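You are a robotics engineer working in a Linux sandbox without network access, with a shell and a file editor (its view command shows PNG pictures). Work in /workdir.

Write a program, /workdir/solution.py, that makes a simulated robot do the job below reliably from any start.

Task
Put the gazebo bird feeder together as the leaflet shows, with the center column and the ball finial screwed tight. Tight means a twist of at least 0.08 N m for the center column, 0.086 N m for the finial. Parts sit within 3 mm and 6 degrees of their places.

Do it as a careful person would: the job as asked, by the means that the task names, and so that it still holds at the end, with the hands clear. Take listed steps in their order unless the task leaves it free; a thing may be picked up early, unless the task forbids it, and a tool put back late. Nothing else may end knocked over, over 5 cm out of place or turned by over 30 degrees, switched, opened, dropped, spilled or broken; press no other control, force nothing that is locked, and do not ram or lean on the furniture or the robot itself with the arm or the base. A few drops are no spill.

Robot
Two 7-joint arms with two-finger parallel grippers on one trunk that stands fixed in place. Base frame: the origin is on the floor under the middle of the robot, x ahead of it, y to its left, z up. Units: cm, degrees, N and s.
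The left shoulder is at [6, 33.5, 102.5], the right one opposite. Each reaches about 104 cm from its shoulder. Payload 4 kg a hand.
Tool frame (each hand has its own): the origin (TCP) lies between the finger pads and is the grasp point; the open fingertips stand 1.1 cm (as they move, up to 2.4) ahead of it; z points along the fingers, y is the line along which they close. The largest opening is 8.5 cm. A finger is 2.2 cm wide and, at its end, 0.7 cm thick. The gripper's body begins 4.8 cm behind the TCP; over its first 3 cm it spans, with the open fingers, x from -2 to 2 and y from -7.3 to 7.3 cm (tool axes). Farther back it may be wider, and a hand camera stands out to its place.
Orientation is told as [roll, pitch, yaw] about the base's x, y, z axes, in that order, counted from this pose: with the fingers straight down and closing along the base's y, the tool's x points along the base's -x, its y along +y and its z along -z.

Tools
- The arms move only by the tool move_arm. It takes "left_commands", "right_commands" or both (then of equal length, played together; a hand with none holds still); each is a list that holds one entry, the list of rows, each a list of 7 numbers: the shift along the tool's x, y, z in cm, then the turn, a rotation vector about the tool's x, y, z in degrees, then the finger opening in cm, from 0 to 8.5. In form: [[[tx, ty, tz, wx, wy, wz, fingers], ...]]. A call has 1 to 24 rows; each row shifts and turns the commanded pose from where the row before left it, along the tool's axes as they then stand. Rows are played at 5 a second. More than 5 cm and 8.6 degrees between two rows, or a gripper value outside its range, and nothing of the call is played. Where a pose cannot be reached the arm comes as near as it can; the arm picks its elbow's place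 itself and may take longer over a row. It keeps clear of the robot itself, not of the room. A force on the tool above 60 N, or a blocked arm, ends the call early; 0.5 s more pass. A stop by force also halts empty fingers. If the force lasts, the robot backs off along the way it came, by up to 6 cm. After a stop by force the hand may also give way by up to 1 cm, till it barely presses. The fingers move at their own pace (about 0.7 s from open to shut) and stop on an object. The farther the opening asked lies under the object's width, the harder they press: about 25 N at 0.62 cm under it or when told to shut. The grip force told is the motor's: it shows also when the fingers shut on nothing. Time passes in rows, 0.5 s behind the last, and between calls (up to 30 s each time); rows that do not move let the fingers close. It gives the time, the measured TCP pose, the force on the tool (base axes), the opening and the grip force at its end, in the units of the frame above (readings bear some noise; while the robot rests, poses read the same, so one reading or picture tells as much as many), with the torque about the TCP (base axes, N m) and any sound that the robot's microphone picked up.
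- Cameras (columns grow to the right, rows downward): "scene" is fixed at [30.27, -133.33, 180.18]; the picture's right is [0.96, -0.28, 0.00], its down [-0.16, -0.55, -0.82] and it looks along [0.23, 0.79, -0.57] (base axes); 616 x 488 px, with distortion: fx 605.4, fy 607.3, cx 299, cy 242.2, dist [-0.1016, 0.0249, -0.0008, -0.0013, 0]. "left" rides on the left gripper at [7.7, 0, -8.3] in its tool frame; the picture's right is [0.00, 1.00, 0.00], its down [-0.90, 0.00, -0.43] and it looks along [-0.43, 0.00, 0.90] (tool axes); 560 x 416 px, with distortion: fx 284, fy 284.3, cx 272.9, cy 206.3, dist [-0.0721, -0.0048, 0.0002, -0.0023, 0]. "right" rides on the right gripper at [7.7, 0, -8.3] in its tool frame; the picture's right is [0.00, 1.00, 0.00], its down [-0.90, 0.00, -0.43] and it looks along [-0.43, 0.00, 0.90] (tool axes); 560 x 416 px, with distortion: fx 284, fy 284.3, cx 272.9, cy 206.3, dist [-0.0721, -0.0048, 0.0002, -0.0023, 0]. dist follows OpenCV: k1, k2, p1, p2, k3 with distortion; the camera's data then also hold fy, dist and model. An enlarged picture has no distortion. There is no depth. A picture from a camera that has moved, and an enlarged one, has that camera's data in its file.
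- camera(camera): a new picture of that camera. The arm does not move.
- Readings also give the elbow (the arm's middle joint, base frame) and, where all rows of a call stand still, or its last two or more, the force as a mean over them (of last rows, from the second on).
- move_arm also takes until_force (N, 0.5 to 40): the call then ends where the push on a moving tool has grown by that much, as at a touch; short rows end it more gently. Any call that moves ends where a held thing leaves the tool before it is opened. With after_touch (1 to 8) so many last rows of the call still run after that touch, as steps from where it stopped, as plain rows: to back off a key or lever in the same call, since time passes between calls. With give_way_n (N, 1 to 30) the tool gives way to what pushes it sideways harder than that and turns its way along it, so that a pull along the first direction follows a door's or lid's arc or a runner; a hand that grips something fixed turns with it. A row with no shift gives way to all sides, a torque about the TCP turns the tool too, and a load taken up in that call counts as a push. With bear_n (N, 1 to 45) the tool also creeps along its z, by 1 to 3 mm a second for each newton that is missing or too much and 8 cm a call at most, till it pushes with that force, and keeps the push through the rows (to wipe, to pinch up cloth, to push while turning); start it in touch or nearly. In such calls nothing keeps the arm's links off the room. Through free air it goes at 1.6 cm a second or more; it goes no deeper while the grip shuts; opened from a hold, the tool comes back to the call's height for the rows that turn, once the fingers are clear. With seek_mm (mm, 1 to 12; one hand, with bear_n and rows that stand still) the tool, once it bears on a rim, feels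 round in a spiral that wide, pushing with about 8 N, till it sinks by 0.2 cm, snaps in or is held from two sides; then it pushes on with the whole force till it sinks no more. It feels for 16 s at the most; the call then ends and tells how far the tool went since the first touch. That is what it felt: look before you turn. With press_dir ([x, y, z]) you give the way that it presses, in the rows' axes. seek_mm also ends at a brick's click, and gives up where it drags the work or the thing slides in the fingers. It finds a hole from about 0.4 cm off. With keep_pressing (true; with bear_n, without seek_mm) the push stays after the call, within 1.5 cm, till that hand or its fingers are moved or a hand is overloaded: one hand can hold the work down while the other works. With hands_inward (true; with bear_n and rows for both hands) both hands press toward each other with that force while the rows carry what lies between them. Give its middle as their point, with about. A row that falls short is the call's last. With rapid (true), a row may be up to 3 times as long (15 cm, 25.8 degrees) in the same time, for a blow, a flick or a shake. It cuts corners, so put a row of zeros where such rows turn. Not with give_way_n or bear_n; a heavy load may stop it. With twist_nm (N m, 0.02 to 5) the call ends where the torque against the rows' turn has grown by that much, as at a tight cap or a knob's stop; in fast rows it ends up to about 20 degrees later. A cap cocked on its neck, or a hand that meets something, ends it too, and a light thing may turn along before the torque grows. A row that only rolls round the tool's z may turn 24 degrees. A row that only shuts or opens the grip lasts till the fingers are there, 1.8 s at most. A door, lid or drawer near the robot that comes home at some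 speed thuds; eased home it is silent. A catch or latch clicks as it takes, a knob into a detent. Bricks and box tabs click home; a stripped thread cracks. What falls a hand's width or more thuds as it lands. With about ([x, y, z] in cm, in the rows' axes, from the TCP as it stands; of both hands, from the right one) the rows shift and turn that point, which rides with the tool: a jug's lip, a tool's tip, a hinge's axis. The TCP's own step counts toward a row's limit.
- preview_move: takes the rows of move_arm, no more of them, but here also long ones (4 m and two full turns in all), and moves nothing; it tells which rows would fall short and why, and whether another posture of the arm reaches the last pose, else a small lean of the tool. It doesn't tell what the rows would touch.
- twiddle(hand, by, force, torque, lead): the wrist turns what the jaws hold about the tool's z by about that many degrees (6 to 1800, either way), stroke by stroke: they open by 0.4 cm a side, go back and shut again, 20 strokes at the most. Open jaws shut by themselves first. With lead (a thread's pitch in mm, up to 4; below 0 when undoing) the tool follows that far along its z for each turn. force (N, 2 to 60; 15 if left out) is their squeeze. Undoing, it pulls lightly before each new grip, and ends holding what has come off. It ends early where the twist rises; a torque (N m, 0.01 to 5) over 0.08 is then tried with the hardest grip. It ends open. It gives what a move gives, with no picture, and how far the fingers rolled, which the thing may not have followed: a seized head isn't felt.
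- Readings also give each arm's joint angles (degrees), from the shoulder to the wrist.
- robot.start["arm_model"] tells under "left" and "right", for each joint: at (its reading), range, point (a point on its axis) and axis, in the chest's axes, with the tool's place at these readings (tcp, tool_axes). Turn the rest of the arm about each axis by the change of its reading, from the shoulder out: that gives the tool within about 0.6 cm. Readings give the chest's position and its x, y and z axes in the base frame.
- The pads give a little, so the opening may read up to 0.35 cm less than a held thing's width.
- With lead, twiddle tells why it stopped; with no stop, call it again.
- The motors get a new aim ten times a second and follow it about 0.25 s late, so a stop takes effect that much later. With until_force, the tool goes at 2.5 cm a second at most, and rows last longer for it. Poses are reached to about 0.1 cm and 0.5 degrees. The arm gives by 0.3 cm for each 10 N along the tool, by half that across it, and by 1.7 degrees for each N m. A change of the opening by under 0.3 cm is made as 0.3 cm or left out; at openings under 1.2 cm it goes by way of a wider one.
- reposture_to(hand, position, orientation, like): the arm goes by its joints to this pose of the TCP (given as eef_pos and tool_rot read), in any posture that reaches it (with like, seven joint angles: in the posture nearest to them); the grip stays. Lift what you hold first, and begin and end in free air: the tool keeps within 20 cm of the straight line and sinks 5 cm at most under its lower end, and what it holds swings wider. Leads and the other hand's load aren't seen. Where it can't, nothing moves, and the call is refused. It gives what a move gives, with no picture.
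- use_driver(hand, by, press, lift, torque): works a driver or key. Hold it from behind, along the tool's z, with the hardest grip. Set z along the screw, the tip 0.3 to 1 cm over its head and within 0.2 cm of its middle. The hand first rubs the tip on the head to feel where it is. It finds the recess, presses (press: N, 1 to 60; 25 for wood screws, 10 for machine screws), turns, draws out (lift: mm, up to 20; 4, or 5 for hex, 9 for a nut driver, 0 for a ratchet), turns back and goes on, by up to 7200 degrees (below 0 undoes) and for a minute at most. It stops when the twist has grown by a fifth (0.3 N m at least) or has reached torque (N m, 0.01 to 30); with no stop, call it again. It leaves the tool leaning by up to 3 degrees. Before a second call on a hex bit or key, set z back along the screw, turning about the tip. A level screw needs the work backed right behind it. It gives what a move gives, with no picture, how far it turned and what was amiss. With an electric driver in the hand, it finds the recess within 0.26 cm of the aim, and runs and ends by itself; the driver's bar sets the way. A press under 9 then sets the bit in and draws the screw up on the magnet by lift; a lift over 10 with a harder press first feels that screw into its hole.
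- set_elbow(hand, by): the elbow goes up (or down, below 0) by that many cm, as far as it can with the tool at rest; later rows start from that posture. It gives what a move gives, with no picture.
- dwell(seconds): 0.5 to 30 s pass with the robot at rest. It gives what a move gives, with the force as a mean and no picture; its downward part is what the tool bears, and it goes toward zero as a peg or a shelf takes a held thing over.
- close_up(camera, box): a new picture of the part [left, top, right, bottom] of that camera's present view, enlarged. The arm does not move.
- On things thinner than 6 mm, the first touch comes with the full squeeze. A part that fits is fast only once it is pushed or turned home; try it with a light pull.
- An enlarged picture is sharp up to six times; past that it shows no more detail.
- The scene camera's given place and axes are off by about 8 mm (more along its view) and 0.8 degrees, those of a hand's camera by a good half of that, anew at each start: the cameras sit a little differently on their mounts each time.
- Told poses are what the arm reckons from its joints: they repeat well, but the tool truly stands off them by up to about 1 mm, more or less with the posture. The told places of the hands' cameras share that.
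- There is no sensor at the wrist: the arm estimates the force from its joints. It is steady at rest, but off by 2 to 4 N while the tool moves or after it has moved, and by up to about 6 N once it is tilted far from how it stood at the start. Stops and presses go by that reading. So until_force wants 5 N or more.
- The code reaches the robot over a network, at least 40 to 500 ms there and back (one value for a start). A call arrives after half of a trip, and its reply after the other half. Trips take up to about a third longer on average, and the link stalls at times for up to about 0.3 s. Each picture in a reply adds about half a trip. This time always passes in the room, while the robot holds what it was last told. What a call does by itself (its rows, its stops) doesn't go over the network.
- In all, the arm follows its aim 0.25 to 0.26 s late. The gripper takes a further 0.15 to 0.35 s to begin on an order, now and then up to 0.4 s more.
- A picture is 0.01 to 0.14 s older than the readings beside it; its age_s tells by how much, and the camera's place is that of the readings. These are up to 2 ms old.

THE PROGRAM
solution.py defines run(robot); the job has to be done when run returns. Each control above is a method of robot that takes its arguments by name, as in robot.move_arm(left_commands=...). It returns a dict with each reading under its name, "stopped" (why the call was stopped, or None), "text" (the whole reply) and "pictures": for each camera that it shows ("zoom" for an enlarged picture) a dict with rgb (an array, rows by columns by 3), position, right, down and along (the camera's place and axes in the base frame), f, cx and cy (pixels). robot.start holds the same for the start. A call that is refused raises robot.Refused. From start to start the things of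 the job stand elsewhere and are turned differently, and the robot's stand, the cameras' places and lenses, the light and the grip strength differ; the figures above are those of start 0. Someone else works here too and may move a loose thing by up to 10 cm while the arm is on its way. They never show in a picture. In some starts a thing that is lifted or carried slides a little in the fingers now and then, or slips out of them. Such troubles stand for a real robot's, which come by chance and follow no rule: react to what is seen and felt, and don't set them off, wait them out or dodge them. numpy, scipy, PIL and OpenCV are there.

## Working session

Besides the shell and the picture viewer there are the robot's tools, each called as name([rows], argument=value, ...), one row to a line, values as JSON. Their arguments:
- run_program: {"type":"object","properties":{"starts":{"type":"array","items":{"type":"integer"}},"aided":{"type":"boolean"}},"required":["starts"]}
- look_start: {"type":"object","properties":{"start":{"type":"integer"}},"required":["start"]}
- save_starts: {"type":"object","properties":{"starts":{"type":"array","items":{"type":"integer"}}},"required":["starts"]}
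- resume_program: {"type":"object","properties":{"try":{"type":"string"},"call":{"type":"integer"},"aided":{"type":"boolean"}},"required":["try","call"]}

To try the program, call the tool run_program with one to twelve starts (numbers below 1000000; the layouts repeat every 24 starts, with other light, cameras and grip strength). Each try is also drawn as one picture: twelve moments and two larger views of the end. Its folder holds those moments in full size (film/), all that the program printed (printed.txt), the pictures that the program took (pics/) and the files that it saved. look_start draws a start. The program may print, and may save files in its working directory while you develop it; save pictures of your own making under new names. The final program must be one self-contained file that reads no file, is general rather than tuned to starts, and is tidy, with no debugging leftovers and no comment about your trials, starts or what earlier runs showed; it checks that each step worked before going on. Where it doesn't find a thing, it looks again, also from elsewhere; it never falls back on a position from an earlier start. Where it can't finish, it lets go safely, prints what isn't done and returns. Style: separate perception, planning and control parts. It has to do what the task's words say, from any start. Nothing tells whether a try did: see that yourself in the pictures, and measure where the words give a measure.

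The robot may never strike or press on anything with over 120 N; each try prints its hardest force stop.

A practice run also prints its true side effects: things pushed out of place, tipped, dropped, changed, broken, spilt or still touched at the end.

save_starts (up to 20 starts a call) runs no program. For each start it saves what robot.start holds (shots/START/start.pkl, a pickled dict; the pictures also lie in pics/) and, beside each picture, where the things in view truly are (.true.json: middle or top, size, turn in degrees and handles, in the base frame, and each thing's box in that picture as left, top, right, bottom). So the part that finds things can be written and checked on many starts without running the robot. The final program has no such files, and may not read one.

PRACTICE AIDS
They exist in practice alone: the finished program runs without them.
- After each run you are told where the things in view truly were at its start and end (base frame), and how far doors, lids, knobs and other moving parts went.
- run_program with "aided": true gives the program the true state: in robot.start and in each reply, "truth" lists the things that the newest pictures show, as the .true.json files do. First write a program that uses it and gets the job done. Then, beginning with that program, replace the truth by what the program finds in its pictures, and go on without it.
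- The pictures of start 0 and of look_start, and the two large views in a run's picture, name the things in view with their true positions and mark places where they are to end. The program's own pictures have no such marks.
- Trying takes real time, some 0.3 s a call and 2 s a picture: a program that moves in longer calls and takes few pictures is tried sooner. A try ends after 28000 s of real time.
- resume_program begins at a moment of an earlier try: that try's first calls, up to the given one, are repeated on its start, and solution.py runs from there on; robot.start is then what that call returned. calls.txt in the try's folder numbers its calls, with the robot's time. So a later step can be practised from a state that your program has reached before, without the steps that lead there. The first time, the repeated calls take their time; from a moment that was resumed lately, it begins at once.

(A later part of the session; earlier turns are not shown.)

```bash
cd /workdir && cat src/10_kit.py src/20_perception.py
```

```text
# ======================================================================================================
# The kit's shapes. A part's origin is the middle of its foot; a hexagon has a corner on its x axis.
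# ======================================================================================================

TABLE = 74.0
SIX_WAYS = np.arange(0.0, 360.0, 60.0)
FLOOR = 1.2
POST_SEATS = Frame(polygon(7.2, FLOOR))
RAILING_SEATS = Frame.upright(6.235 * heading(SIX_WAYS + 30) + UP * FLOOR, SIX_WAYS + 120)


def base_shape():
    shape = Shape().prism(polygon(10, 0), polygon(10, FLOOR)).prism(polygon(9.4, FLOOR), polygon(9.4, 2.6))
    for hole, slot in zip(polygon(7.2, 2.6), RAILING_SEATS):
        shape.circle(hole, 0.85).loop(slot.out(rectangle(-2.36, 2.36, -0.51, 0.51, 2.6 - FLOOR)))
    return shape.circle(UP * 2.6, 2.89)


def column_shape():
    shape = Shape().cone(0.8, 0, 0.8, 18.8).cone(0.8, 18.8, 0.5, 19.3).cone(0.3, 19.3, 0.3, 20.7)
    for z, radius in ((0, 0.8), (18.8, 0.8), (19.3, 0.5), (19.3, 0.3), (20.75, 0.23)):
        shape.circle(UP * z, radius)
    return shape


def tube_shape():
    return Shape().cone(2.8, 0, 2.8, 9.6).circle(UP * 0, 2.8).circle(UP * 9.6, 2.8).circle(UP * 9.6, 2.5)


def post_shape():
    shape = Shape().cone(0.8, 0, 0.8, 9.6).cone(0.45, 9.6, 0.45, 10.3).cone(0.45, 10.3, 0.2, 10.8)
    return shape.circle(UP * 0, 0.8).circle(UP * 9.6, 0.8)


def ring_shape():
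    shape = Shape()
    rims = np.array([polygon(radius, z) for radius in (8.8, 5.6) for z in (0, 1.4)])
    for rim in rims:
        shape.loop(rim)
    for i, hole in enumerate(polygon(7.2, 1.4)):
        shape.solid(rims[:, [i - 1, i]].reshape(-1, 3)).circle(hole, 0.59)
    return shape


def roof_shape():
    shape = Shape().prism(polygon(10.8, 1.1), polygon(2.2, 7.4)).prism(polygon(2.2, 7.4), polygon(2.2, 9.4))
    shape.solid(np.vstack([polygon(10.7, 0.8), polygon(10.7, 1.1)])).solid(np.vstack([polygon(5.5, 0), polygon(5.5, 0.8)]))
    return shape.loop(polygon(1.0, 9.4))


def finial_shape():
    return Shape().cone(1.8, 0, 1.8, 0.4).cone(1.8, 0.4, 1.05, 1.35).cone(1.05, 1.35, 1.05, 1.8).ball(1.6, 3.1) \
        .circle(UP * 0, 1.8).circle(UP * 0.4, 1.8)


def lying(height, dip=0.0):
    """Placement over the table of a part on its side, with its top end dipping by that angle."""
    return Frame(UP * height, turn(X_AXIS * (90 + dip)))


@dataclass(eq=False)
class Kind:
    """A sort of thing: its looks, the turn about z that leaves it alike (0: any), and the ways it can rest."""
    name: str
    shape: Shape
    colour: str
    period: float
    rests: tuple = (Frame(),)
    contents: tuple = ()


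BASE = Kind("base", base_shape(), "white", 60)
COLUMN = Kind("center column", column_shape(), "brown", 0, (lying(0.8),))
TUBE = Kind("seed tube", tube_shape(), "glass", 0, (Frame(), lying(2.8)))
RAILING = Kind("railing", Shape().prism(*box(-2.3, 2.3, -0.45, 0.45, 0, 5.4)), "green", 180, (lying(0.45), Frame()))
POST = Kind("post", post_shape(), "white", 0, (lying(0.8), Frame()))
RING = Kind("eave ring", ring_shape(), "white", 60)
ROOF = Kind("roof", roof_shape(), "wood", 60)
FINIAL = Kind("finial", finial_shape(), "white", 0, (lying(1.83, 4.2), Frame()))
RAILING_RACK = Kind("railing rack", Shape().prism(*box(-9.7, 9.7, -4.1, 4.1, 0, 2.35)), "wood", 180, contents=tuple(
    (RAILING, Frame((x, y, 0.6))) for x in (-6.2, 0, 6.2) for y in (-2.2, 2.2)))
POST_RACK = Kind("post rack", Shape().prism(*box(-11.2, 6.85, -4.3, 4.3, 0, 2.3)), "wood", 360, contents=(
    (COLUMN, Frame((-8.95, 2.1, 0.6))), *((POST, Frame((x, y, 0.6))) for x in (-4.4, 0, 4.4) for y in (-2.1, 2.1))))


def centred(kind, rest):
    """The resting placement, shifted so that the thing's middle lies over the origin."""
    return rest.shifted(-rest.out(kind.shape.skin).mean(0) * (1, 1, 0))


def rest_yaws(kind, rest, step):
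    """The turns on the table in which a thing resting so looks different."""
    return np.arange(0, max(kind.period, 1) if rest.z[2] > 0.9 else 360, step)


def fingertip(opening):
    """How far the fingertips stand ahead of the TCP."""
    return np.interp(opening, (0, 3, 5.6, 8.5), (2.4, 2.3, 1.95, 1.1))


@functools.lru_cache(maxsize=None)
def hand_kind(opening):
    """The gripper with its camera and the wrist, in the tool frame."""
    tip, gap = fingertip(opening), opening / 2
    shape = Shape().cone(4.6, -36, 4.6, -20).cone(4.0, -20, 3.8, -9.7)
    shape.solid(np.vstack([rectangle(-1.6, 1.6, -1.7, 1.7, -4.8), rectangle(-1.6, 1.6, -5, 5, -9.7)]))
    blocks = [(-5.5, -3, -1.7, 1.7, -11.7, -7.8), (6.3, 10.1, -1.7, 1.7, -11.3, -7.8), (3, 7, -1, 1, -12.2, -9.5),
              (3.6, 8.7, -4.7, 4.7, -17, -13.3)]
    linkage = np.array([(1.2, gap, tip - 3.6), (1.2, gap + 1.35, tip - 3.6), (1.4, gap + 3.05, tip - 4.4),
                        (1.5, 6.5 + 0.16 * gap, tip - 9), (1.5, 6, tip - 10.3), (1.95, 0.7 * gap + 1, tip - 5.6),
                        (1.95, 1, -8.5)])
    for side in (1, -1):
        blocks += [(-1.1, 1.1, side * gap, side * (gap + 0.75), tip - 0.6, tip),
                   (-1.1, 1.1, side * gap, side * (gap + 1.35), tip - 3.6, tip - 0.6)]
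        shape.solid(np.vstack([linkage * (1, side, 1), linkage * (-1, side, 1)]))
    for block in blocks:
        shape.solid(np.vstack(box(*block)))
    return Kind("hand", shape, "black", 360)


class Thing:
    """A thing in the room. Those that sit in it are its riders and move with it."""

    def __init__(self, kind, frame):
        self.kind, self.frame = kind, frame
        self.riders = [Thing(content, frame * seat) for content, seat in kind.contents]

    @property
    def family(self):
        return [self] + self.riders

    @property
    def skin(self):
        return self.frame.out(self.kind.shape.skin)

    @property
    def middle(self):
        skin = self.skin
        return (skin.min(0) + skin.max(0)) / 2

    def move(self, motion):
        motion = Frame(motion.p, turn(turn_of(motion.R)))  # keeps rounding errors from building up
        for thing in self.family:
            thing.frame = motion * thing.frame

    def move_to(self, frame):
        self.move(frame * self.frame.inverse())


def families(things):
    return [member for thing in things for member in thing.family]


# ======================================================================================================
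# Perception: colours tell roughly where a thing lies, its edges tell exactly
# ======================================================================================================

CELL = 0.5
TABLE_GRID = np.moveaxis(np.mgrid[42:108:CELL, -70:70:CELL, TABLE:TABLE + 1][..., 0], 0, -1)
WORK_AREA = TABLE_GRID[12:-12:4, 8:-8:4].reshape(-1, 3)
VIEW_DOUBT = np.array([0.04, 0.04, 0.04, 0.04, 0.04, 0.04])
MOUNT_DOUBT = np.array([0.3, 0.3, 0.8, 0.5, 0.5, 0.5])
EDGE_WAYS = 8
DARK = 40


class View:
    """An enlarged picture with its camera's place, and the robot's hands as they stood."""

    def __init__(self, picture, side, mounts, hands):
        u, _, vt = np.linalg.svd(np.array([picture["right"], picture["down"], picture["along"]]).T)
        self.told = Frame(picture["position"], u @ vt)
        self.side, self.mounts, self.hands = side, mounts, hands
        self.correct(mounts[side])
        self.focal, self.centre = picture["f"], np.array([picture["cx"], picture["cy"]])
        self.rgb = cv2.GaussianBlur(np.asarray(picture["rgb"], np.float32), (0, 0), 0.9)
        self.size = np.array(self.rgb.shape[1::-1])
        self.slopes = np.gradient(np.log(self.rgb + DARK), axis=(1, 0))
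        self.grain = max(float(np.median(length(np.hypot(*self.slopes)))), 0.004)
        self.edge_maps = {}

    def correct(self, correction):
        self.correction, self.camera = correction, self.told * Frame.step(correction)

    def project(self, points):
        """Pixels of the points, and the cm that a pixel spans there."""
        local = self.camera.into(points)
        scale = np.maximum(local[..., 2], 1.0) / self.focal
        return local[..., :2] / scale[..., None] + self.centre, scale

    def shows(self, pixels):
        return ((pixels > 3) & (pixels < self.size - 4)).all(-1)

    def read(self, layers, pixels, layer=0):
        u, v = np.moveaxis(np.clip(pixels.round(), 0, self.size - 1).astype(int), -1, 0)
        return layers[layer, v, u]

    def edge_map(self, slack):
        """For each direction, how clearly an edge runs that way within so many pixels, from 0 to 255."""
        if 0 not in self.edge_maps:
            normals = heading(np.arange(EDGE_WAYS) * 180 / EDGE_WAYS + 90).astype(np.float32)
            across = np.array([length(self.slopes[0] * x + self.slopes[1] * y) for x, y, _ in normals])
            excess = np.maximum(across - 1.8 * np.roll(across, EDGE_WAYS // 2, 0) - self.grain, 0)
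            self.edge_maps[0] = (255 * excess / (excess + 2 * self.grain)).round().astype(np.uint8)
        if slack not in self.edge_maps:
            disc = cv2.getStructuringElement(cv2.MORPH_ELLIPSE, (2 * slack + 1, 2 * slack + 1))
            self.edge_maps[slack] = np.array([cv2.GaussianBlur(cv2.dilate(layer, disc), (0, 0), slack * 0.6)
                                              for layer in self.edge_maps[0]])
        return self.edge_maps[slack]

    def edginess(self, points, tangents, slack):
        """How clearly the picture has each of these edges, give or take slack cm."""
        pixels, scale = self.project(points)
        way = bearing(self.project(points + 0.05 * tangents)[0] - pixels) * EDGE_WAYS / 180
        layers = self.edge_map(int(min(slack / np.median(scale), 20)))
        return self.read(layers, pixels, way.round().astype(int) % EDGE_WAYS) / 255 * self.shows(pixels)

    def nearest_edges(self, points, tangents, reach):
        """For each model edge: the direction across it, how many cm off the picture's edge lies, and how surely."""
        pixels, scale = self.project(points)
        run = unit(self.project(points + 0.05 * tangents)[0] - pixels)
        across = run[:, ::-1] * (-1, 1)
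        span = max(reach / np.median(scale), 2.0)
        steps = np.arange(-np.ceil(span) - 2, np.ceil(span) + 3)
        grid = (pixels[:, None] + across[:, None] * steps[:, None]).astype(np.float32)
        profile = np.mean([cv2.remap(self.rgb, grid + (k * run[:, None]).astype(np.float32), None, cv2.INTER_CUBIC,
                                     borderMode=cv2.BORDER_REPLICATE) for k in (-1.5, 0, 1.5)], 0)
        slope = length(profile[:, 2:] - profile[:, :-2]) / 2
        before, peak, after, steps = slope[:, :-2], slope[:, 1:-1], slope[:, 2:], steps[2:-2]
        contrast = peak / (profile[:, 2:-2].mean(2) + DARK)
        strength = ((peak >= before) & (peak > after)) * np.clip(contrast / self.grain / 4 - 0.35, 0, 1)
        best = np.arange(len(points)), (strength * np.exp(-(steps / span) ** 2)).argmax(1)
        offset = steps[best[1]] + (before - after)[best] / np.minimum((before - 2 * peak + after)[best], -1e-9) / 2
        normal = np.c_[across, -(across * (pixels - self.centre)).sum(1) / self.focal] @ self.camera.R.T
        return normal, offset * scale, strength[best] * self.shows(pixels), np.hypot(0.04, 0.4 * scale)

    def sees(self, points, things):
        return self.shows(self.project(points)[0]) & in_sight(self.camera.p, points, self.hands + things)

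    def edges_of(self, members, things):
        """Points and directions of the members' edges that this view can show."""
        outlines = [(m.frame, *m.kind.shape.outline(m.frame.into(self.camera.p))) for m in members]
        points = np.vstack([frame.out(p[0]) for frame, p, _ in outlines])
        tangents = np.vstack([t[0] @ frame.R.T for frame, _, t in outlines])
        seen = self.sees(points, list({*things, *members}))
        seen &= length(np.cross(tangents, unit(points - self.camera.p))) > 0.25
        return points[seen], tangents[seen]

    def colours(self):
        """For each colour of the kit, how much each pixel has it. The table top is the standard."""
        spots = WORK_AREA[self.sees(WORK_AREA, [])]
        table = self.read(self.rgb[None], self.project(spots)[0]) if len(spots) > 20 else self.rgb.reshape(-1, 3)
        red, green, blue = np.moveaxis(np.log((self.rgb + 4) / (np.percentile(table, 40, 0) + 4)), -1, 0)

        def above(value, low, high):
            return np.clip((value - low) / (high - low), 0, 1)[None].astype(np.float16)

        warm, leafy = above(red - blue, 0.25, 0.5), above(green - np.maximum(red, blue), 0.05, 0.2)
        plain = (1 - warm) * (1 - leafy)
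        return {"white": plain * above(green, 0.3, 0.7), "wood": warm * above(red, 0.0, 0.4), "green": leafy,
                "brown": warm * above(-green, -0.4, 0.0),
                "glass": (1 - warm) * above(green - red, 0.02, 0.1) * above(blue - green, -0.2, -0.1)}


def in_sight(eye, points, things):
    """Which of the points none of the things hides from the eye."""
    seen = np.ones(len(points), bool)
    for thing in things:
        if seen.any():
            start = eye + 2.5 * unit(points[seen] - eye)
            margin = 0.15 if thing.kind.name == "hand" else -0.06
            seen[seen] = ~thing.kind.shape.hides(thing.frame.into(start), thing.frame.into(points[seen]), margin)
    return seen


@dataclass
class Guess:
    """A thing whose placement is in doubt by so much: shifts along, and turns about, the axes."""
    thing: Thing
    axes: Frame
    doubt: tuple

    @staticmethod
    def resting(thing, shift, yaw):
        return Guess(thing, Frame(thing.middle), (shift, shift, 0.03, 0.01, 0.01, yaw))

    @staticmethod
    def held(thing, tool, slide, swing):
        """Between the pads a thing can slide and swing, and only a ball can roll as well."""
        roll = swing / 2 if thing.kind is FINIAL else 0.12
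        return Guess(thing, tool * Frame(UP), (slide, 0.03, slide, roll, swing, roll))


def best_step(members, axes, doubt, views, things):
    """The step, within the doubt, that brings the members' edges into best agreement with the pictures."""
    edges = [(view, *view.edges_of(members, things)) for view in views]
    stride = 1 + sum(len(points) for _, points, _ in edges) // 300
    edges = [(view, points[::stride], tangents[::stride]) for view, points, tangents in edges if len(points)]
    best = np.zeros((1, 6))
    for spread in (1.0, 0.35, 0.12) if edges else ():
        trials = np.vstack([best, best[DICE.integers(len(best), size=700)] + DICE.normal(0, spread, (700, 6))])
        motions = axes.motion(trials * doubt)
        slack = 0.3 * spread * max(doubt[:3])
        scores = np.hstack([view.edginess(motions.out(points), tangents @ motions.R.swapaxes(1, 2), slack)
                            for view, points, tangents in edges]).mean(1) - 0.004 * (trials ** 2).sum(1)
        best = trials[np.argsort(-scores)[:10]]
    return best[0] * doubt


def search(guess, views, things):
    """Move the guessed thing to the best place within its doubt."""
    guess.thing.move(guess.axes.motion(best_step(guess.thing.family, guess.axes, guess.doubt, views, things)))
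    fit([guess], views, things, (0.25, 0.15, 0.1))


def fit(guesses, views, things, reaches=(0.3, 0.2, 0.12, 0.08), free_mounts=False):
    """Lay the guessed things' edges on those in the pictures by robust least squares.

    Each view's place is an unknown too and, with free_mounts, so is how each camera sits on its hand.
    """
    mounts = views[0].mounts
    sides = list(mounts) if free_mounts else []
    doubt = np.array([g.doubt for g in guesses] + [VIEW_DOUBT] * len(views) + [MOUNT_DOUBT] * len(sides))
    state = np.array([np.zeros(6)] * len(guesses) + [view.correction - mounts[view.side] for view in views]
                     + [mounts[side] for side in sides])
    origins = [guess.thing.frame for guess in guesses]

    def effect(axes, points, normals):
        normals = normals @ axes.R
        return np.c_[normals, np.radians(np.cross(axes.into(points), normals))]

    for reach in reaches:
        rows = []
        for (i, guess), (j, view) in itertools.product(enumerate(guesses), enumerate(views, len(guesses))):
            points, tangents = view.edges_of(guess.thing.family, things)
            if len(points):
                normals, *match = view.nearest_edges(points, tangents, reach)
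                effects = np.zeros((len(points),) + state.shape)
                effects[:, i] = effect(guess.axes, points, normals)
                effects[:, j] = -effect(view.camera, points, normals)
                if free_mounts:
                    effects[:, sides.index(view.side) - len(sides)] = effects[:, j]
                rows.append((effects.reshape(len(points), -1), *match))
        if not rows:
            return
        effects, offsets, strength, noise = (np.concatenate(column) for column in zip(*rows))
        change = np.zeros(state.size)
        for tolerance in (reach, reach / 2, reach / 4):
            weights = strength / noise ** 2 / (1 + ((offsets - effects @ change) / np.maximum(tolerance, noise)) ** 2) ** 2
            change = np.linalg.solve(effects.T * weights @ effects + np.diag(doubt.ravel() ** -2.0),
                                     effects.T @ (weights * offsets) - (state / doubt ** 2).ravel())
        state = state + change.reshape(state.shape)
        mounts.update(zip(sides, state[len(guesses) + len(views):]))
        for guess, origin, step in zip(guesses, origins, state):
            guess.thing.move_to(guess.axes.motion(step) * origin)
        for view, step in zip(views, state[len(guesses):]):
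            view.correct(mounts[view.side] + step)


def support(members, views, things):
    """The share of the members' edges that the pictures bear out, and how many edge points could be seen."""
    found = []
    for view in views:
        points, tangents = view.edges_of(members, things)
        if len(points):
            _, offsets, strength, noise = view.nearest_edges(points, tangents, 0.1)
            found += list((abs(offsets) < 2.2 * noise) & (strength > 0.15) & (view.edginess(points, tangents, 0.1) > 0.1))
    return (np.mean(found) if found else 0.0), len(found)


def colour_scores(model, placements, views, things):
    """How well the model, placed each way and over each cell of the table, covers its colours and leaves none around."""
    masks = [free_map(view, things) for view in views]

    @functools.cache
    def layer(colour, height):
        total = count = 0
        for view, mask in zip(views, masks):
            pixels = view.project(TABLE_GRID + UP * height)[0]
            free = view.shows(pixels) * view.read(mask, pixels).astype(np.float32)
            total, count = total + view.read(view.colours[colour], pixels) * free, count + free
        return np.pad(total / (count + 0.3), 50).astype(np.float32)

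    skin = model.kind.shape.skin
    outward = unit(skin - skin.mean(0))
    fringe = np.vstack([skin + 1.5 * outward, skin - 1.5 * outward])
    heights = placements[0].out(fringe)[:, 2] - placements[0].out(skin)[:, 2].min()
    probes = [(fringe[(model.kind.shape.distance(fringe) > 0.8) & (abs(heights - 1) < 1.5)], model.kind.colour, -0.7)]
    colours = sorted({member.kind.colour for member in model.family})
    for colour in colours:
        points = np.vstack([m.skin * 0.9 + m.middle * 0.1 if m is model else m.skin * 0.4 + m.middle * 0.6
                            for m in model.family if m.kind.colour == colour])
        probes.append((model.frame.into(points), colour, 1 / len(colours)))
    scores = np.zeros((len(placements),) + TABLE_GRID.shape[:2], np.float32)
    for points, colour, weight in probes:
        for score, placed in zip(scores, placements.out(DICE.permutation(points)[:90])):
            for i, j, height in (placed / (CELL, CELL, 1) + (50, 50, 0)).round().astype(int):
                score += weight / len(placed) * layer(colour, height)[i:i + len(score), j:j + score.shape[1]]
    return scores.reshape(len(placements), -1)


def free_map(view, things):
    """Marks the pixels that neither the hands nor the known things cover."""
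    free = np.ones(view.size[::-1], np.uint8)
    for thing in view.hands + things:
        for piece in thing.kind.shape.pieces:
            pixels, scale = view.project(thing.frame.out(piece.points))
            if scale.min() * view.focal > 1.5:
                cv2.fillConvexPoly(free, cv2.convexHull(pixels.round().astype(np.int32)), 0)
    return free[None]


def edge_score(kind, frames, views, slack):
    total = count = 0
    for view in views:
        points, tangents = kind.shape.outline(frames.into(view.camera.p))
        chosen = DICE.permutation(points.shape[1])[:80]
        points, tangents = frames.out(points[:, chosen]), tangents[:, chosen] @ frames.R.swapaxes(1, 2)
        total = total + view.edginess(points, tangents, slack).mean(1)
        count = count + view.shows(view.project(points)[0]).mean(1)
    return total / (count + 0.3)


def find(thing, views, things):
    """Look all over the table for the thing. Puts it at the likeliest place and gives its support there."""
    kind, findings = thing.kind, []
    widest = max(thing.family, key=lambda member: length(member.kind.shape.corners[:, :2]).max())
    seat = thing.frame.inverse() * widest.frame
    for rest in kind.rests:
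        yaws = np.arange(0, 360, 7.5) if thing.riders else rest_yaws(kind, rest, 7.5)
        placements = spin(yaws) * centred(kind, rest)
        colours = colour_scores(widest, placements * seat, views, things)
        way, cell = top = np.unravel_index(np.argsort(-colours, None)[:1500], colours.shape)
        places, colours = TABLE_GRID.reshape(-1, 3)[cell], colours[top]
        frames = placements[way].shifted(places)
        scores = colours + edge_score(widest.kind, frames * seat, views, 0.4)
        for _ in range(4):
            i = scores.argmax()
            thing.move_to(frames[i])
            for view in views:
                view.correct(view.mounts[view.side])
            search(Guess.resting(thing, 0.6, 5), views, things)
            share, count = support(thing.family, views, things)
            findings.append((share * count / (count + 20) + colours[i], thing.frame))
            scores[(length(places - places[i]) < 2.5) & (abs(wrap(way - way[i], len(yaws))) < 3)] = -np.inf
    frame = max(findings, key=lambda finding: finding[0])[1]
    return best_of(thing, frame * spin(np.arange(0, 360, kind.period if thing.riders else 360)), views, things)


def calibrate(views):
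    """Work out how the cameras sit on the hands, from the kit's larger things as they saw them from several sides."""
    for _ in range(2):
        found = []
        for thing in [Thing(kind, Frame()) for kind in (BASE, RING, ROOF, RAILING_RACK, POST_RACK)]:
            find(thing, views, families(found))
            found.append(thing)
        members = families(found)
        for view in views:
            view.correct(view.correction - best_step(members, view.camera, MOUNT_DOUBT, [view], members))
        for reaches in ((0.6, 0.6, 0.4, 0.3), (0.5, 0.3, 0.2, 0.1, 0.1)):
            fit([Guess.resting(thing, 1, 5) for thing in found], views, members, reaches, free_mounts=True)


def track(guesses, views, things):
    """Update things from new views. Each comes with a narrow guess, and a wide one that counts if clearly better."""
    chosen = []
    for narrow, wide in guesses:
        thing, expected = narrow.thing, narrow.thing.frame
        fit([narrow], views, things)
        unmoved = support(thing.family, views, things)[0]
        search(wide, views, things)
        share, count = support(thing.family, views, things)
        moved = (share - unmoved) * count > 6 + 0.05 * count
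        if not moved:
            thing.move_to(expected)
        chosen.append(wide if moved else narrow)
    fit(chosen, views, things)


def confirm(thing, views, things):
    """The support for the thing's being where it is thought to be."""
    fit([Guess.resting(thing, 0.15, 1)], views, things)
    return support(thing.family, views, things)


def best_of(thing, frames, views, things):
    """Put the thing at the one of these places that the pictures bear out best, and give its support there."""
    findings = []
    for frame in frames:
        thing.move_to(frame)
        share, count = confirm(thing, views, things)
        findings.append((share * count / (count + 5), thing.frame))
    share, frame = max(findings, key=lambda finding: finding[0])
    thing.move_to(frame)
    return share
```

run_program(starts=[72,73,74,76,78,80], aided=true)

```text
start 72: the program ran to its end; ended at 2651 s after 1281 calls; force stops 0; side effects: none; picture: runs/025_start72/film.png
truly, at the start (base frame, cm): feeder base middle [74.7, -1.3, 75.3], turned 176.0 degrees; gazebo post middle [54.4, 23.5, 80.0], turned -98.0 degrees; gazebo post middle [53.8, 19.1, 80.0], turned -98.0 degrees; gazebo post middle [53.2, 14.7, 80.0], turned -98.0 degrees; shingle roof middle [73.4, 36.1, 78.7], turned -88.0 degrees; gazebo post middle [58.6, 22.9, 80.0], turned -98.0 degrees; gazebo post middle [58.0, 18.5, 80.0], turned -98.0 degrees; gazebo post middle [57.4, 14.2, 80.0], turned -98.0 degrees; eave ring middle [76.8, -27.2, 74.7], turned 37.0 degrees; seed tube middle [74.1, 13.5, 78.8], turned 118.0 degrees; gazebo railing middle [55.1, -10.7, 77.3], turned -86.0 degrees; gazebo railing middle [55.5, -16.9, 77.3], turned -86.0 degrees; gazebo railing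 middle [55.9, -23.1, 77.3], turned -86.0 degrees; gazebo railing middle [59.5, -10.4, 77.3], turned -86.0 degrees; gazebo railing middle [59.9, -16.6, 77.3], turned -86.0 degrees; gazebo railing middle [60.3, -22.8, 77.3], turned -86.0 degrees
truly, at the end (base frame, cm): feeder base middle [70.6, 0.7, 75.3], turned 161.0 degrees; gazebo post middle [76.0, 5.4, 80.6], turned -91.0 degrees; gazebo post middle [77.4, -1.6, 80.6], turned -101.0 degrees; gazebo post middle [63.8, 2.9, 80.6], turned -83.0 degrees; shingle roof middle [80.3, 38.4, 78.7], turned -89.0 degrees; gazebo post middle [69.2, 7.7, 80.6], turned -63.0 degrees; gazebo post middle [72.1, -6.4, 80.6], turned 129.0 degrees; gazebo post middle [65.2, -4.1, 80.6], turned -110.0 degrees; eave ring middle [70.7, 0.7, 85.5], turned 162.0 degrees; seed tube middle [70.6, 0.7, 80.0], turned 113.0 degrees; gazebo railing middle [66.5, 5.3, 77.9], turned 41.0 degrees; gazebo railing middle [64.5, -0.5, 77.9], turned -79.0 degrees; gazebo railing middle [68.7, -5.3, 77.9], turned 161.0 degrees; gazebo railing middle [76.7, 2.0, 77.9], turned -79.0 degrees; gazebo railing middle [61.0, -11.7, 79.1], turned -82.0 degrees; gazebo railing middle [72.6, 6.6, 77.9], turned 161.0 degrees
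Looking again, as the center column slipped out of the fingers.
Looking again, as no hand can bring the center column to its seat.
Looking again, as no hand can bring the center column to its seat.
FAILED center column
Looking again, as the seed tube slipped out of the fingers.
Looking again, as the railing slipped out of the fingers.
Looking again, as the railing slipped out of the fingers.
Looking again, as the fingers did not close on the railing.
Looking again, as the fingers did not close on the railing.
Looking again, as the fingers did not close on the railing.
FAILED railing
Looking again, as the post slipped out of the fingers.
Looking again, as the post slipped out of the fingers.
Looking again, as the post does not go into its seat.
Looking again, as the post does not go into its seat.
Looking again, as no hand can bring the post to its seat.
Looking again, as the eave ring slipped out of the fingers.
Looking again, as the railing is nowhere to be seen.
Looking again, as the fingers did not close on the roof.
Looking again, as the roof slipped out of the fingers.
Looking again, as the railing is nowhere to be seen.
FAILED roof
Looking again, as the finial slipped out of the fingers.
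Looking again, as the finial is nowhere to be seen.
Looking again, as the finial is nowhere to be seen.
FAILED finial
done

start 73: the program ran to its end; ended at 1947 s after 832 calls; force stops 0; side effects: none; picture: runs/025_start73/film.png
truly, at the start (base frame, cm): feeder base middle [76.0, -10.3, 75.3], turned -173.0 degrees; gazebo post middle [53.2, 19.4, 80.0], turned -93.0 degrees; gazebo post middle [52.9, 15.0, 80.0], turned -93.0 degrees; gazebo post middle [52.7, 10.6, 80.0], turned -93.0 degrees; shingle roof middle [76.3, 20.5, 78.7], turned 20.0 degrees; gazebo post middle [57.4, 19.1, 80.0], turned -93.0 degrees; gazebo post middle [57.1, 14.7, 80.0], turned -93.0 degrees; gazebo post middle [56.9, 10.3, 80.0], turned -93.0 degrees; eave ring middle [68.3, -48.5, 74.7], turned -15.0 degrees; seed tube middle [70.2, -33.7, 78.8], turned -8.0 degrees; gazebo railing middle [55.9, -17.2, 77.3], turned -103.0 degrees; gazebo railing middle [54.6, -23.2, 77.3], turned -103.0 degrees; gazebo railing middle [53.2, -29.3, 77.3], turned -103.0 degrees; gazebo railing middle [60.2, -18.2, 77.3], turned -103.0 degrees; gazebo railing middle [58.9, -24.2, 77.3], turned -103.0 degrees; gazebo railing middle [57.5, -30.3, 77.3], turned -103.0 degrees
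truly, at the end (base frame, cm): feeder base middle [68.2, -2.5, 75.3], turned -169.0 degrees; gazebo post middle [63.2, 2.5, 77.4], turned 74.0 degrees; gazebo post middle [56.4, 11.1, 80.0], turned -120.0 degrees; gazebo post middle [70.6, 4.4, 80.6], turned -154.0 degrees; shingle roof middle [76.8, 20.5, 78.7], turned 24.0 degrees; gazebo post middle [62.2, 12.6, 80.0], turned -122.0 degrees; gazebo post middle [59.9, 8.9, 80.0], turned -122.0 degrees; gazebo post middle [57.6, 5.1, 80.0], turned -123.0 degrees; eave ring middle [68.3, -48.5, 74.7], turned -15.0 degrees; seed tube middle [68.3, -2.6, 80.0], turned -7.0 degrees; gazebo railing middle [73.0, 1.6, 77.9], turned -49.0 degrees; gazebo railing middle [63.5, -6.6, 77.9], turned -49.0 degrees; gazebo railing middle [69.4, -8.6, 77.9], turned 11.0 degrees; gazebo railing middle [67.0, 3.7, 77.9], turned 11.0 degrees; gazebo railing middle [61.8, -13.0, 75.9], turned 55.0 degrees; gazebo railing middle [62.3, -0.5, 77.9], turned -109.0 degrees
Looking again, as the center column slipped out of the fingers.
Looking again, as the fingers did not close on the center column.
Looking again, as the center column is not where it was.
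FAILED center column
Looking again, as the seed tube slipped out of the fingers.
Looking again, as the railing slipped out of the fingers.
Looking again, as the railing slipped out of the fingers.
Looking again, as no hand can bring the railing to its seat.
Looking again, as no hand can bring the railing to its seat.
Looking again, as no hand can bring the railing to its seat.
FAILED railing
Looking again, as the post slipped out of the fingers.
Looking again, as the post is nowhere to be seen.
Looking again, as the post is nowhere to be seen.
FAILED post
Looking again, as the left hand's fingers met something.
Looking again, as the post is not where it was.
Looking again, as the fingers did not close on the post.
FAILED post
an_fetch
    transfer = plan_step(self.steps, self.base.frame, self.things, parts)
  File "solution.py", line 970, in plan_step
    return plan_transfer(parts, [site * step.seat for step in steps if step.kind is steps[0].kind], steps[0].entry, things)
  File "solution.py", line 954, in plan_transfer
    kind, plans = parts[0].kind, []
                  ~~~~~^^^
IndexError: list index out of range

start 74: the program ran to its end; ended at 2744 s after 1204 calls; force stops 0; side effects: none; picture: runs/025_start74/film.png
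truly, at the start (base frame, cm): feeder base middle [70.8, 5.5, 75.3], turned -90.0 degrees; gazebo post middle [58.3, 31.5, 80.0], turned -109.0 degrees; gazebo post middle [56.9, 27.3, 80.0], turned -109.0 degrees; gazebo post middle [55.5, 23.2, 80.0], turned -109.0 degrees; shingle roof middle [79.7, 29.6, 78.7], turned 1.0 degrees; gazebo post middle [62.3, 30.1, 80.0], turned -109.0 degrees; gazebo post middle [60.9, 26.0, 80.0], turned -109.0 degrees; gazebo post middle [59.5, 21.8, 80.0], turned -109.0 degrees; eave ring middle [77.0, -32.6, 74.7], turned 169.0 degrees; seed tube middle [73.2, -12.5, 78.8], turned -176.0 degrees; gazebo railing middle [56.0, -18.6, 77.3], turned -82.0 degrees; gazebo railing middle [56.8, -24.7, 77.3], turned -82.0 degrees; gazebo railing middle [57.7, -30.9, 77.3], turned -82.0 degrees; gazebo railing middle [60.4, -18.0, 77.3], turned -82.0 degrees; gazebo railing middle [61.2, -24.1, 77.3], turned -82.0 degrees; gazebo railing middle [62.1, -30.2, 77.3], turned -82.0 degrees
truly, at the end (base frame, cm): feeder base middle [64.7, 3.3, 75.3], turned -85.0 degrees; gazebo post middle [61.2, 18.1, 74.8], turned -86.0 degrees; gazebo post middle [50.5, 16.0, 79.4], turned -110.0 degrees; gazebo post middle [58.2, 6.4, 80.6], turned -126.0 degrees; shingle roof middle [68.3, 20.4, 80.4], turned -19.0 degrees; gazebo post middle [71.2, 0.3, 80.6], turned -126.0 degrees; gazebo post middle [64.1, 10.5, 80.6], turned -119.0 degrees; gazebo post middle [65.4, -3.8, 80.6], turned -145.0 degrees; eave ring middle [64.7, -6.7, 78.7], turned -125.0 degrees; seed tube middle [70.4, -47.9, 78.8], turned 13.0 degrees; gazebo railing middle [67.3, 9.0, 77.9], turned -25.0 degrees; gazebo railing middle [62.1, -2.1, 77.9], turned -25.0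 degrees; gazebo railing middle [58.5, 2.8, 77.9], turned -85.0 degrees; gazebo railing middle [68.2, -1.7, 77.9], turned 35.0 degrees; gazebo railing middle [61.0, 8.3, 78.1], turned 35.0 degrees; gazebo railing middle [57.7, -18.5, 78.7], turned 145.0 degrees
Looking again, as the center column slipped out of the fingers.
Looking again, as the center column is not where it was.
Looking again, as the center column is not where it was.
FAILED center column
Looking again, as the seed tube is not where it was.
Looking again, as the seed tube met something on its way down.
Looking again, as the seed tube met something on its way down.
FAILED seed tube
Looking again, as the railing slipped out of the fingers.
Looking again, as the railing slipped out of the fingers.
Looking again, as no hand can bring the railing to its seat.
Looking again, as no hand can bring the railing to its seat.
Looking again, as no hand can bring the railing to its seat.
FAILED railing
Looking again, as the post slipped out of the fingers.
Looking again, as the post is nowhere to be seen.
Looking again, as the post is nowhere to be seen.
FAILED post
Looking again, as the post slipped out of the fingers.
Looking again, as the post is nowhere to be seen.
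Looking again, as the post is nowhere to be seen.
FAILED post
Looking again, as the eave ring slipped out of the fingers.
Looking again, as the eave ring is nowhere to be seen.
Looking again, as the eave ring is nowhere to be seen.
FAILED eave ring
Looking again, as the roof slipped out of the fingers.
Looking again, as the roof is nowhere to be seen.
Looking again, as the roof is nowhere to be seen.
FAILED roof
Looking again, as the finial slipped out of the fingers.
done

start 76: the program ran to its end; ended at 2660 s after 1074 calls; force stops 0; side effects: none; picture: runs/025_start76/film.png
truly, at the start (base frame, cm): feeder base middle [73.2, 0.0, 75.3], turned -82.0 degrees; gazebo post middle [55.8, 26.7, 80.0], turned -103.0 degrees; gazebo post middle [54.9, 22.4, 80.0], turned -103.0 degrees; gazebo post middle [53.9, 18.1, 80.0], turned -103.0 degrees; shingle roof middle [76.6, 27.8, 78.7], turned 91.0 degrees; gazebo post middle [59.9, 25.7, 80.0], turned -103.0 degrees; gazebo post middle [59.0, 21.5, 80.0], turned -103.0 degrees; gazebo post middle [58.0, 17.2, 80.0], turned -103.0 degrees; eave ring middle [78.5, -26.7, 74.7], turned 174.0 degrees; seed tube middle [54.8, 7.8, 78.8], turned -76.0 degrees; gazebo railing middle [54.3, -13.3, 77.3], turned -87.0 degrees; gazebo railing middle [54.6, -19.5, 77.3], turned -87.0 degrees; gazebo railing middle [54.9, -25.7, 77.3], turned -87.0 degrees; gazebo railing middle [58.7, -13.1, 77.3], turned -87.0 degrees; gazebo railing middle [59.0, -19.3, 77.3], turned -87.0 degrees; gazebo railing middle [59.3, -25.5, 77.3], turned -87.0 degrees
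truly, at the end (base frame, cm): feeder base middle [68.4, -0.7, 75.3], turned -73.0 degrees; gazebo post middle [65.3, 10.3, 74.8], turned 128.0 degrees; gazebo post middle [73.4, 4.6, 80.6], turned -103.0 degrees; gazebo post middle [63.5, -5.9, 80.6], turned -104.0 degrees; shingle roof middle [68.6, -0.7, 90.1], turned 107.0 degrees; gazebo post middle [66.4, 6.2, 80.6], turned -95.0 degrees; gazebo post middle [70.5, -7.5, 80.6], turned -179.0 degrees; gazebo post middle [61.4, 1.0, 80.6], turned -103.0 degrees; eave ring middle [68.5, -0.7, 85.5], turned 167.0 degrees; seed tube middle [12.6, -16.2, 7.3], turned 125.0 degrees; gazebo railing middle [69.8, 5.4, 77.9], turned -14.0 degrees; gazebo railing middle [54.7, -19.5, 77.3], turned -88.0 degrees; gazebo railing middle [73.0, -5.0, 77.9], turned -133.0 degrees; gazebo railing middle [63.8, 3.6, 77.9], turned 47.0 degrees; gazebo railing middle [59.1, -19.3, 77.3], turned -88.0 degrees; gazebo railing middle [62.5, -2.5, 77.9], turned -73.0 degrees
Looking again, as the base is not where it was.
Looking again, as the center column slipped out of the fingers.
Looking again, as the fingers did not close on the center column.
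FAILED center column
Looking again, as the seed tube met something on its way down.
Looking again, as the center column is nowhere to be seen.
Looking again, as the center column is nowhere to be seen.
FAILED seed tube
Looking again, as the railing slipped out of the fingers.
Looking again, as the fingers did not close on the railing.
Looking again, as the fingers did not close on the railing.
Looking again, as the fingers did not close on the railing.
FAILED railing
Looking again, as the fingers did not close on the railing.
Looking again, as the fingers did not close on the railing.
Looking again, as the fingers did not close on the railing.
FAILED railing
Looking again, as the post slipped out of the fingers.
Looking again, as the post slipped out of the fingers.
Looking again, as no hand can bring the post to its seat.
Looking again, as no hand can bring the post to its seat.
Looking again, as no hand can bring the post to its seat.
FAILED post
Looking again, as the eave ring slipped out of the fingers.
Looking again, as the roof slipped out of the fingers.
Looking again, as the finial slipped out of the fingers.
done

start 78: the program ran to its end; ended at 4112 s after 2161 calls; force stops 0; side effects: feeder finial on the floor; picture: runs/025_start78/film.png
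truly, at the start (base frame, cm): feeder base middle [74.9, 10.7, 75.3], turned 172.0 degrees; gazebo post middle [53.0, 33.9, 80.0], turned -90.0 degrees; gazebo post middle [53.0, 29.5, 80.0], turned -90.0 degrees; gazebo post middle [53.0, 25.1, 80.0], turned -90.0 degrees; shingle roof middle [78.0, 44.6, 78.7], turned -99.0 degrees; gazebo post middle [57.2, 33.9, 80.0], turned -90.0 degrees; gazebo post middle [57.2, 29.5, 80.0], turned -90.0 degrees; gazebo post middle [57.2, 25.1, 80.0], turned -90.0 degrees; eave ring middle [72.5, -24.4, 74.7], turned 175.0 degrees; seed tube middle [69.9, -7.2, 78.8], turned 109.0 degrees; gazebo railing middle [53.8, 0.0, 77.3], turned -89.0 degrees; gazebo railing middle [54.0, -6.2, 77.3], turned -89.0 degrees; gazebo railing middle [54.1, -12.4, 77.3], turned -89.0 degrees; gazebo railing middle [58.2, 0.1, 77.3], turned -89.0 degrees; gazebo railing middle [58.4, -6.1, 77.3], turned -89.0 degrees; gazebo railing middle [58.5, -12.3, 77.3], turned -89.0 degrees
truly, at the end (base frame, cm): feeder base middle [65.9, 11.6, 75.3], turned 150.0 degrees; gazebo post middle [50.4, 43.8, 74.8], turned -178.0 degrees; gazebo post middle [59.6, 15.2, 80.6], turned -90.0 degrees; gazebo post middle [55.7, 24.8, 77.2], turned -41.0 degrees; shingle roof middle [65.9, 11.5, 89.9], turned -89.0 degrees; gazebo post middle [65.8, 18.8, 80.6], turned -87.0 degrees; gazebo post middle [59.2, 8.3, 80.6], turned -93.0 degrees; gazebo post middle [72.1, 8.0, 80.6], turned -58.0 degrees; eave ring middle [68.5, -5.0, 76.2], turned -167.0 degrees; seed tube middle [66.0, 11.6, 80.0], turned 161.0 degrees; gazebo railing middle [69.1, 6.2, 77.9], turned 30.0 degrees; gazebo railing middle [62.8, 6.2, 78.3], turned -31.0 degrees; gazebo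 railing middle [69.0, 16.9, 77.9], turned 151.0 degrees; gazebo railing middle [62.8, 16.9, 77.9], turned 30.0 degrees; gazebo railing middle [72.2, 11.7, 77.9], turned -90.0 degrees; gazebo railing middle [59.7, 11.5, 77.9], turned 90.0 degrees
Looking again, as the center column slipped out of the fingers.
Looking again, as the fingers did not close on the center column.
Looking again, as the fingers did not close on the center column.
FAILED center column
Looking again, as the seed tube is not where it was.
Looking again, as the seed tube slipped out of the fingers.
Looking again, as the railing slipped out of the fingers.
Looking again, as the railing does not go into its seat.
Looking again, as the railing slipped out of the fingers.
Looking again, as the railing does not go into its seat.
Looking again, as the railing does not go into its seat.
FAILED railing
Looking again, as the railing does not go into its seat.
Looking again, as the railing does not go into its seat.
Looking again, as the railing does not go into its seat.
FAILED railing
Looking again, as the fingers did not close on the post.
Looking again, as the post slipped out of the fingers.
Looking again, as the post is nowhere to be seen.
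FAILED post
Looking again, as the left hand's fingers met something.
Looking again, as the post slipped out of the fingers.
Looking again, as the post is nowhere to be seen.
Looking again, as the post does not go into its seat.
Looking again, as the post does not go into its seat.
Looking again, as there is no room to put the post down.
FAILED post
Looking again, as the eave ring slipped out of the fingers.
Looking again, as the eave ring is nowhere to be seen.
Looking again, as the eave ring is nowhere to be seen.
FAILED eave ring
Looking again, as the roof slipped out of the fingers.
Looking again, as the finial slipped out of the fingers.
Looking again, as the finial is nowhere to be seen.
Looking again, as the finial is nowhere to be seen.
FAILED finial
done

start 80: the program ran to its end; ended at 2333 s after 914 calls; force stops 0; side effects: none; picture: runs/025_start80/film.png
truly, at the start (base frame, cm): feeder base middle [68.9, 10.4, 75.3], turned -87.0 degrees; gazebo post middle [54.5, 38.0, 80.0], turned -98.0 degrees; gazebo post middle [53.9, 33.7, 80.0], turned -98.0 degrees; gazebo post middle [53.3, 29.3, 80.0], turned -98.0 degrees; shingle roof middle [74.9, 49.5, 78.7], turned 75.0 degrees; gazebo post middle [58.6, 37.5, 80.0], turned -98.0 degrees; gazebo post middle [58.1, 33.1, 80.0], turned -98.0 degrees; gazebo post middle [57.5, 28.7, 80.0], turned -98.0 degrees; eave ring middle [81.8, -30.2, 74.7], turned -20.0 degrees; seed tube middle [70.6, -9.7, 78.8], turned -70.0 degrees; gazebo railing middle [57.4, -9.6, 77.3], turned -103.0 degrees; gazebo railing middle [56.0, -15.6, 77.3], turned -103.0 degrees; gazebo railing middle [54.6, -21.7, 77.3], turned -103.0 degrees; gazebo railing middle [61.7, -10.5, 77.3], turned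 -103.0 degrees; gazebo railing middle [60.3, -16.6, 77.3], turned -103.0 degrees; gazebo railing middle [58.9, -22.6, 77.3], turned -103.0 degrees
truly, at the end (base frame, cm): feeder base middle [63.0, 14.1, 75.3], turned -6.0 degrees; gazebo post middle [51.4, 37.9, 80.0], turned -124.0 degrees; gazebo post middle [48.4, 34.4, 80.0], turned -122.0 degrees; gazebo post middle [46.5, 29.9, 80.0], turned -119.0 degrees; shingle roof middle [74.9, 49.5, 78.7], turned 75.0 degrees; gazebo post middle [54.9, 35.5, 80.0], turned -123.0 degrees; gazebo post middle [52.5, 31.9, 80.0], turned -124.0 degrees; gazebo post middle [49.4, 28.4, 80.0], turned -134.0 degrees; eave ring middle [81.8, -30.2, 74.7], turned -20.0 degrees; seed tube middle [74.6, 2.9, 76.8], turned -36.0 degrees; gazebo railing middle [57.3, 11.5, 77.9], turned 116.0 degrees; gazebo railing middle [62.3, 7.9, 77.9], turned -6.0 degrees; gazebo railing middle [56.8, -17.4, 76.8], turned -103.0 degrees; gazebo railing middle [58.1, 25.6, 75.7], turned 61.0 degrees; gazebo railing middle [68.7, 16.7, 77.9], turned 114.0 degrees; gazebo railing middle [63.5, 20.4, 77.9], turned -6.0 degrees
Looking again, as the center column slipped out of the fingers.
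Looking again, as no hand can bring the center column to its seat.
Looking again, as no hand can bring the center column to its seat.
FAILED center column
Looking again, as the seed tube slipped out of the fingers.
Looking again, as no hand can bring the seed tube to its seat.
Looking again, as no hand can bring the seed tube to its seat.
FAILED seed tube
Looking again, as the railing met something on its way down.
Looking again, as the railing slipped out of the fingers.
Looking again, as the railing is nowhere to be seen.
FAILED railing
Looking again, as the railing slipped out of the fingers.
Looking again, as the railing is nowhere to be seen.
Looking again, as the railing is nowhere to be seen.
FAILED railing
Looking again, as the railing does not sit in its place.
Looking again, as the fingers did not close on the railing.
Looking again, as the railing sits too badly in the fingers.
Looking again, as the railing sits too badly in the fingers.
Looking again, as the post is not where it was.
Looking again, as the post rack is nowhere to be seen.
Looking again, as the post rack is nowhere to be seen.
FAILED post
an_fetch
    transfer = plan_step(self.steps, self.base.frame, self.things, parts)
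  File "solution.py", line 970, in plan_step
    return plan_transfer(parts, [site * step.seat for step in steps if step.kind is steps[0].kind], steps[0].entry, things)
  File "solution.py", line 954, in plan_transfer
    kind, plans = parts[0].kind, []
                  ~~~~~^^^
IndexError: list index out of range
```

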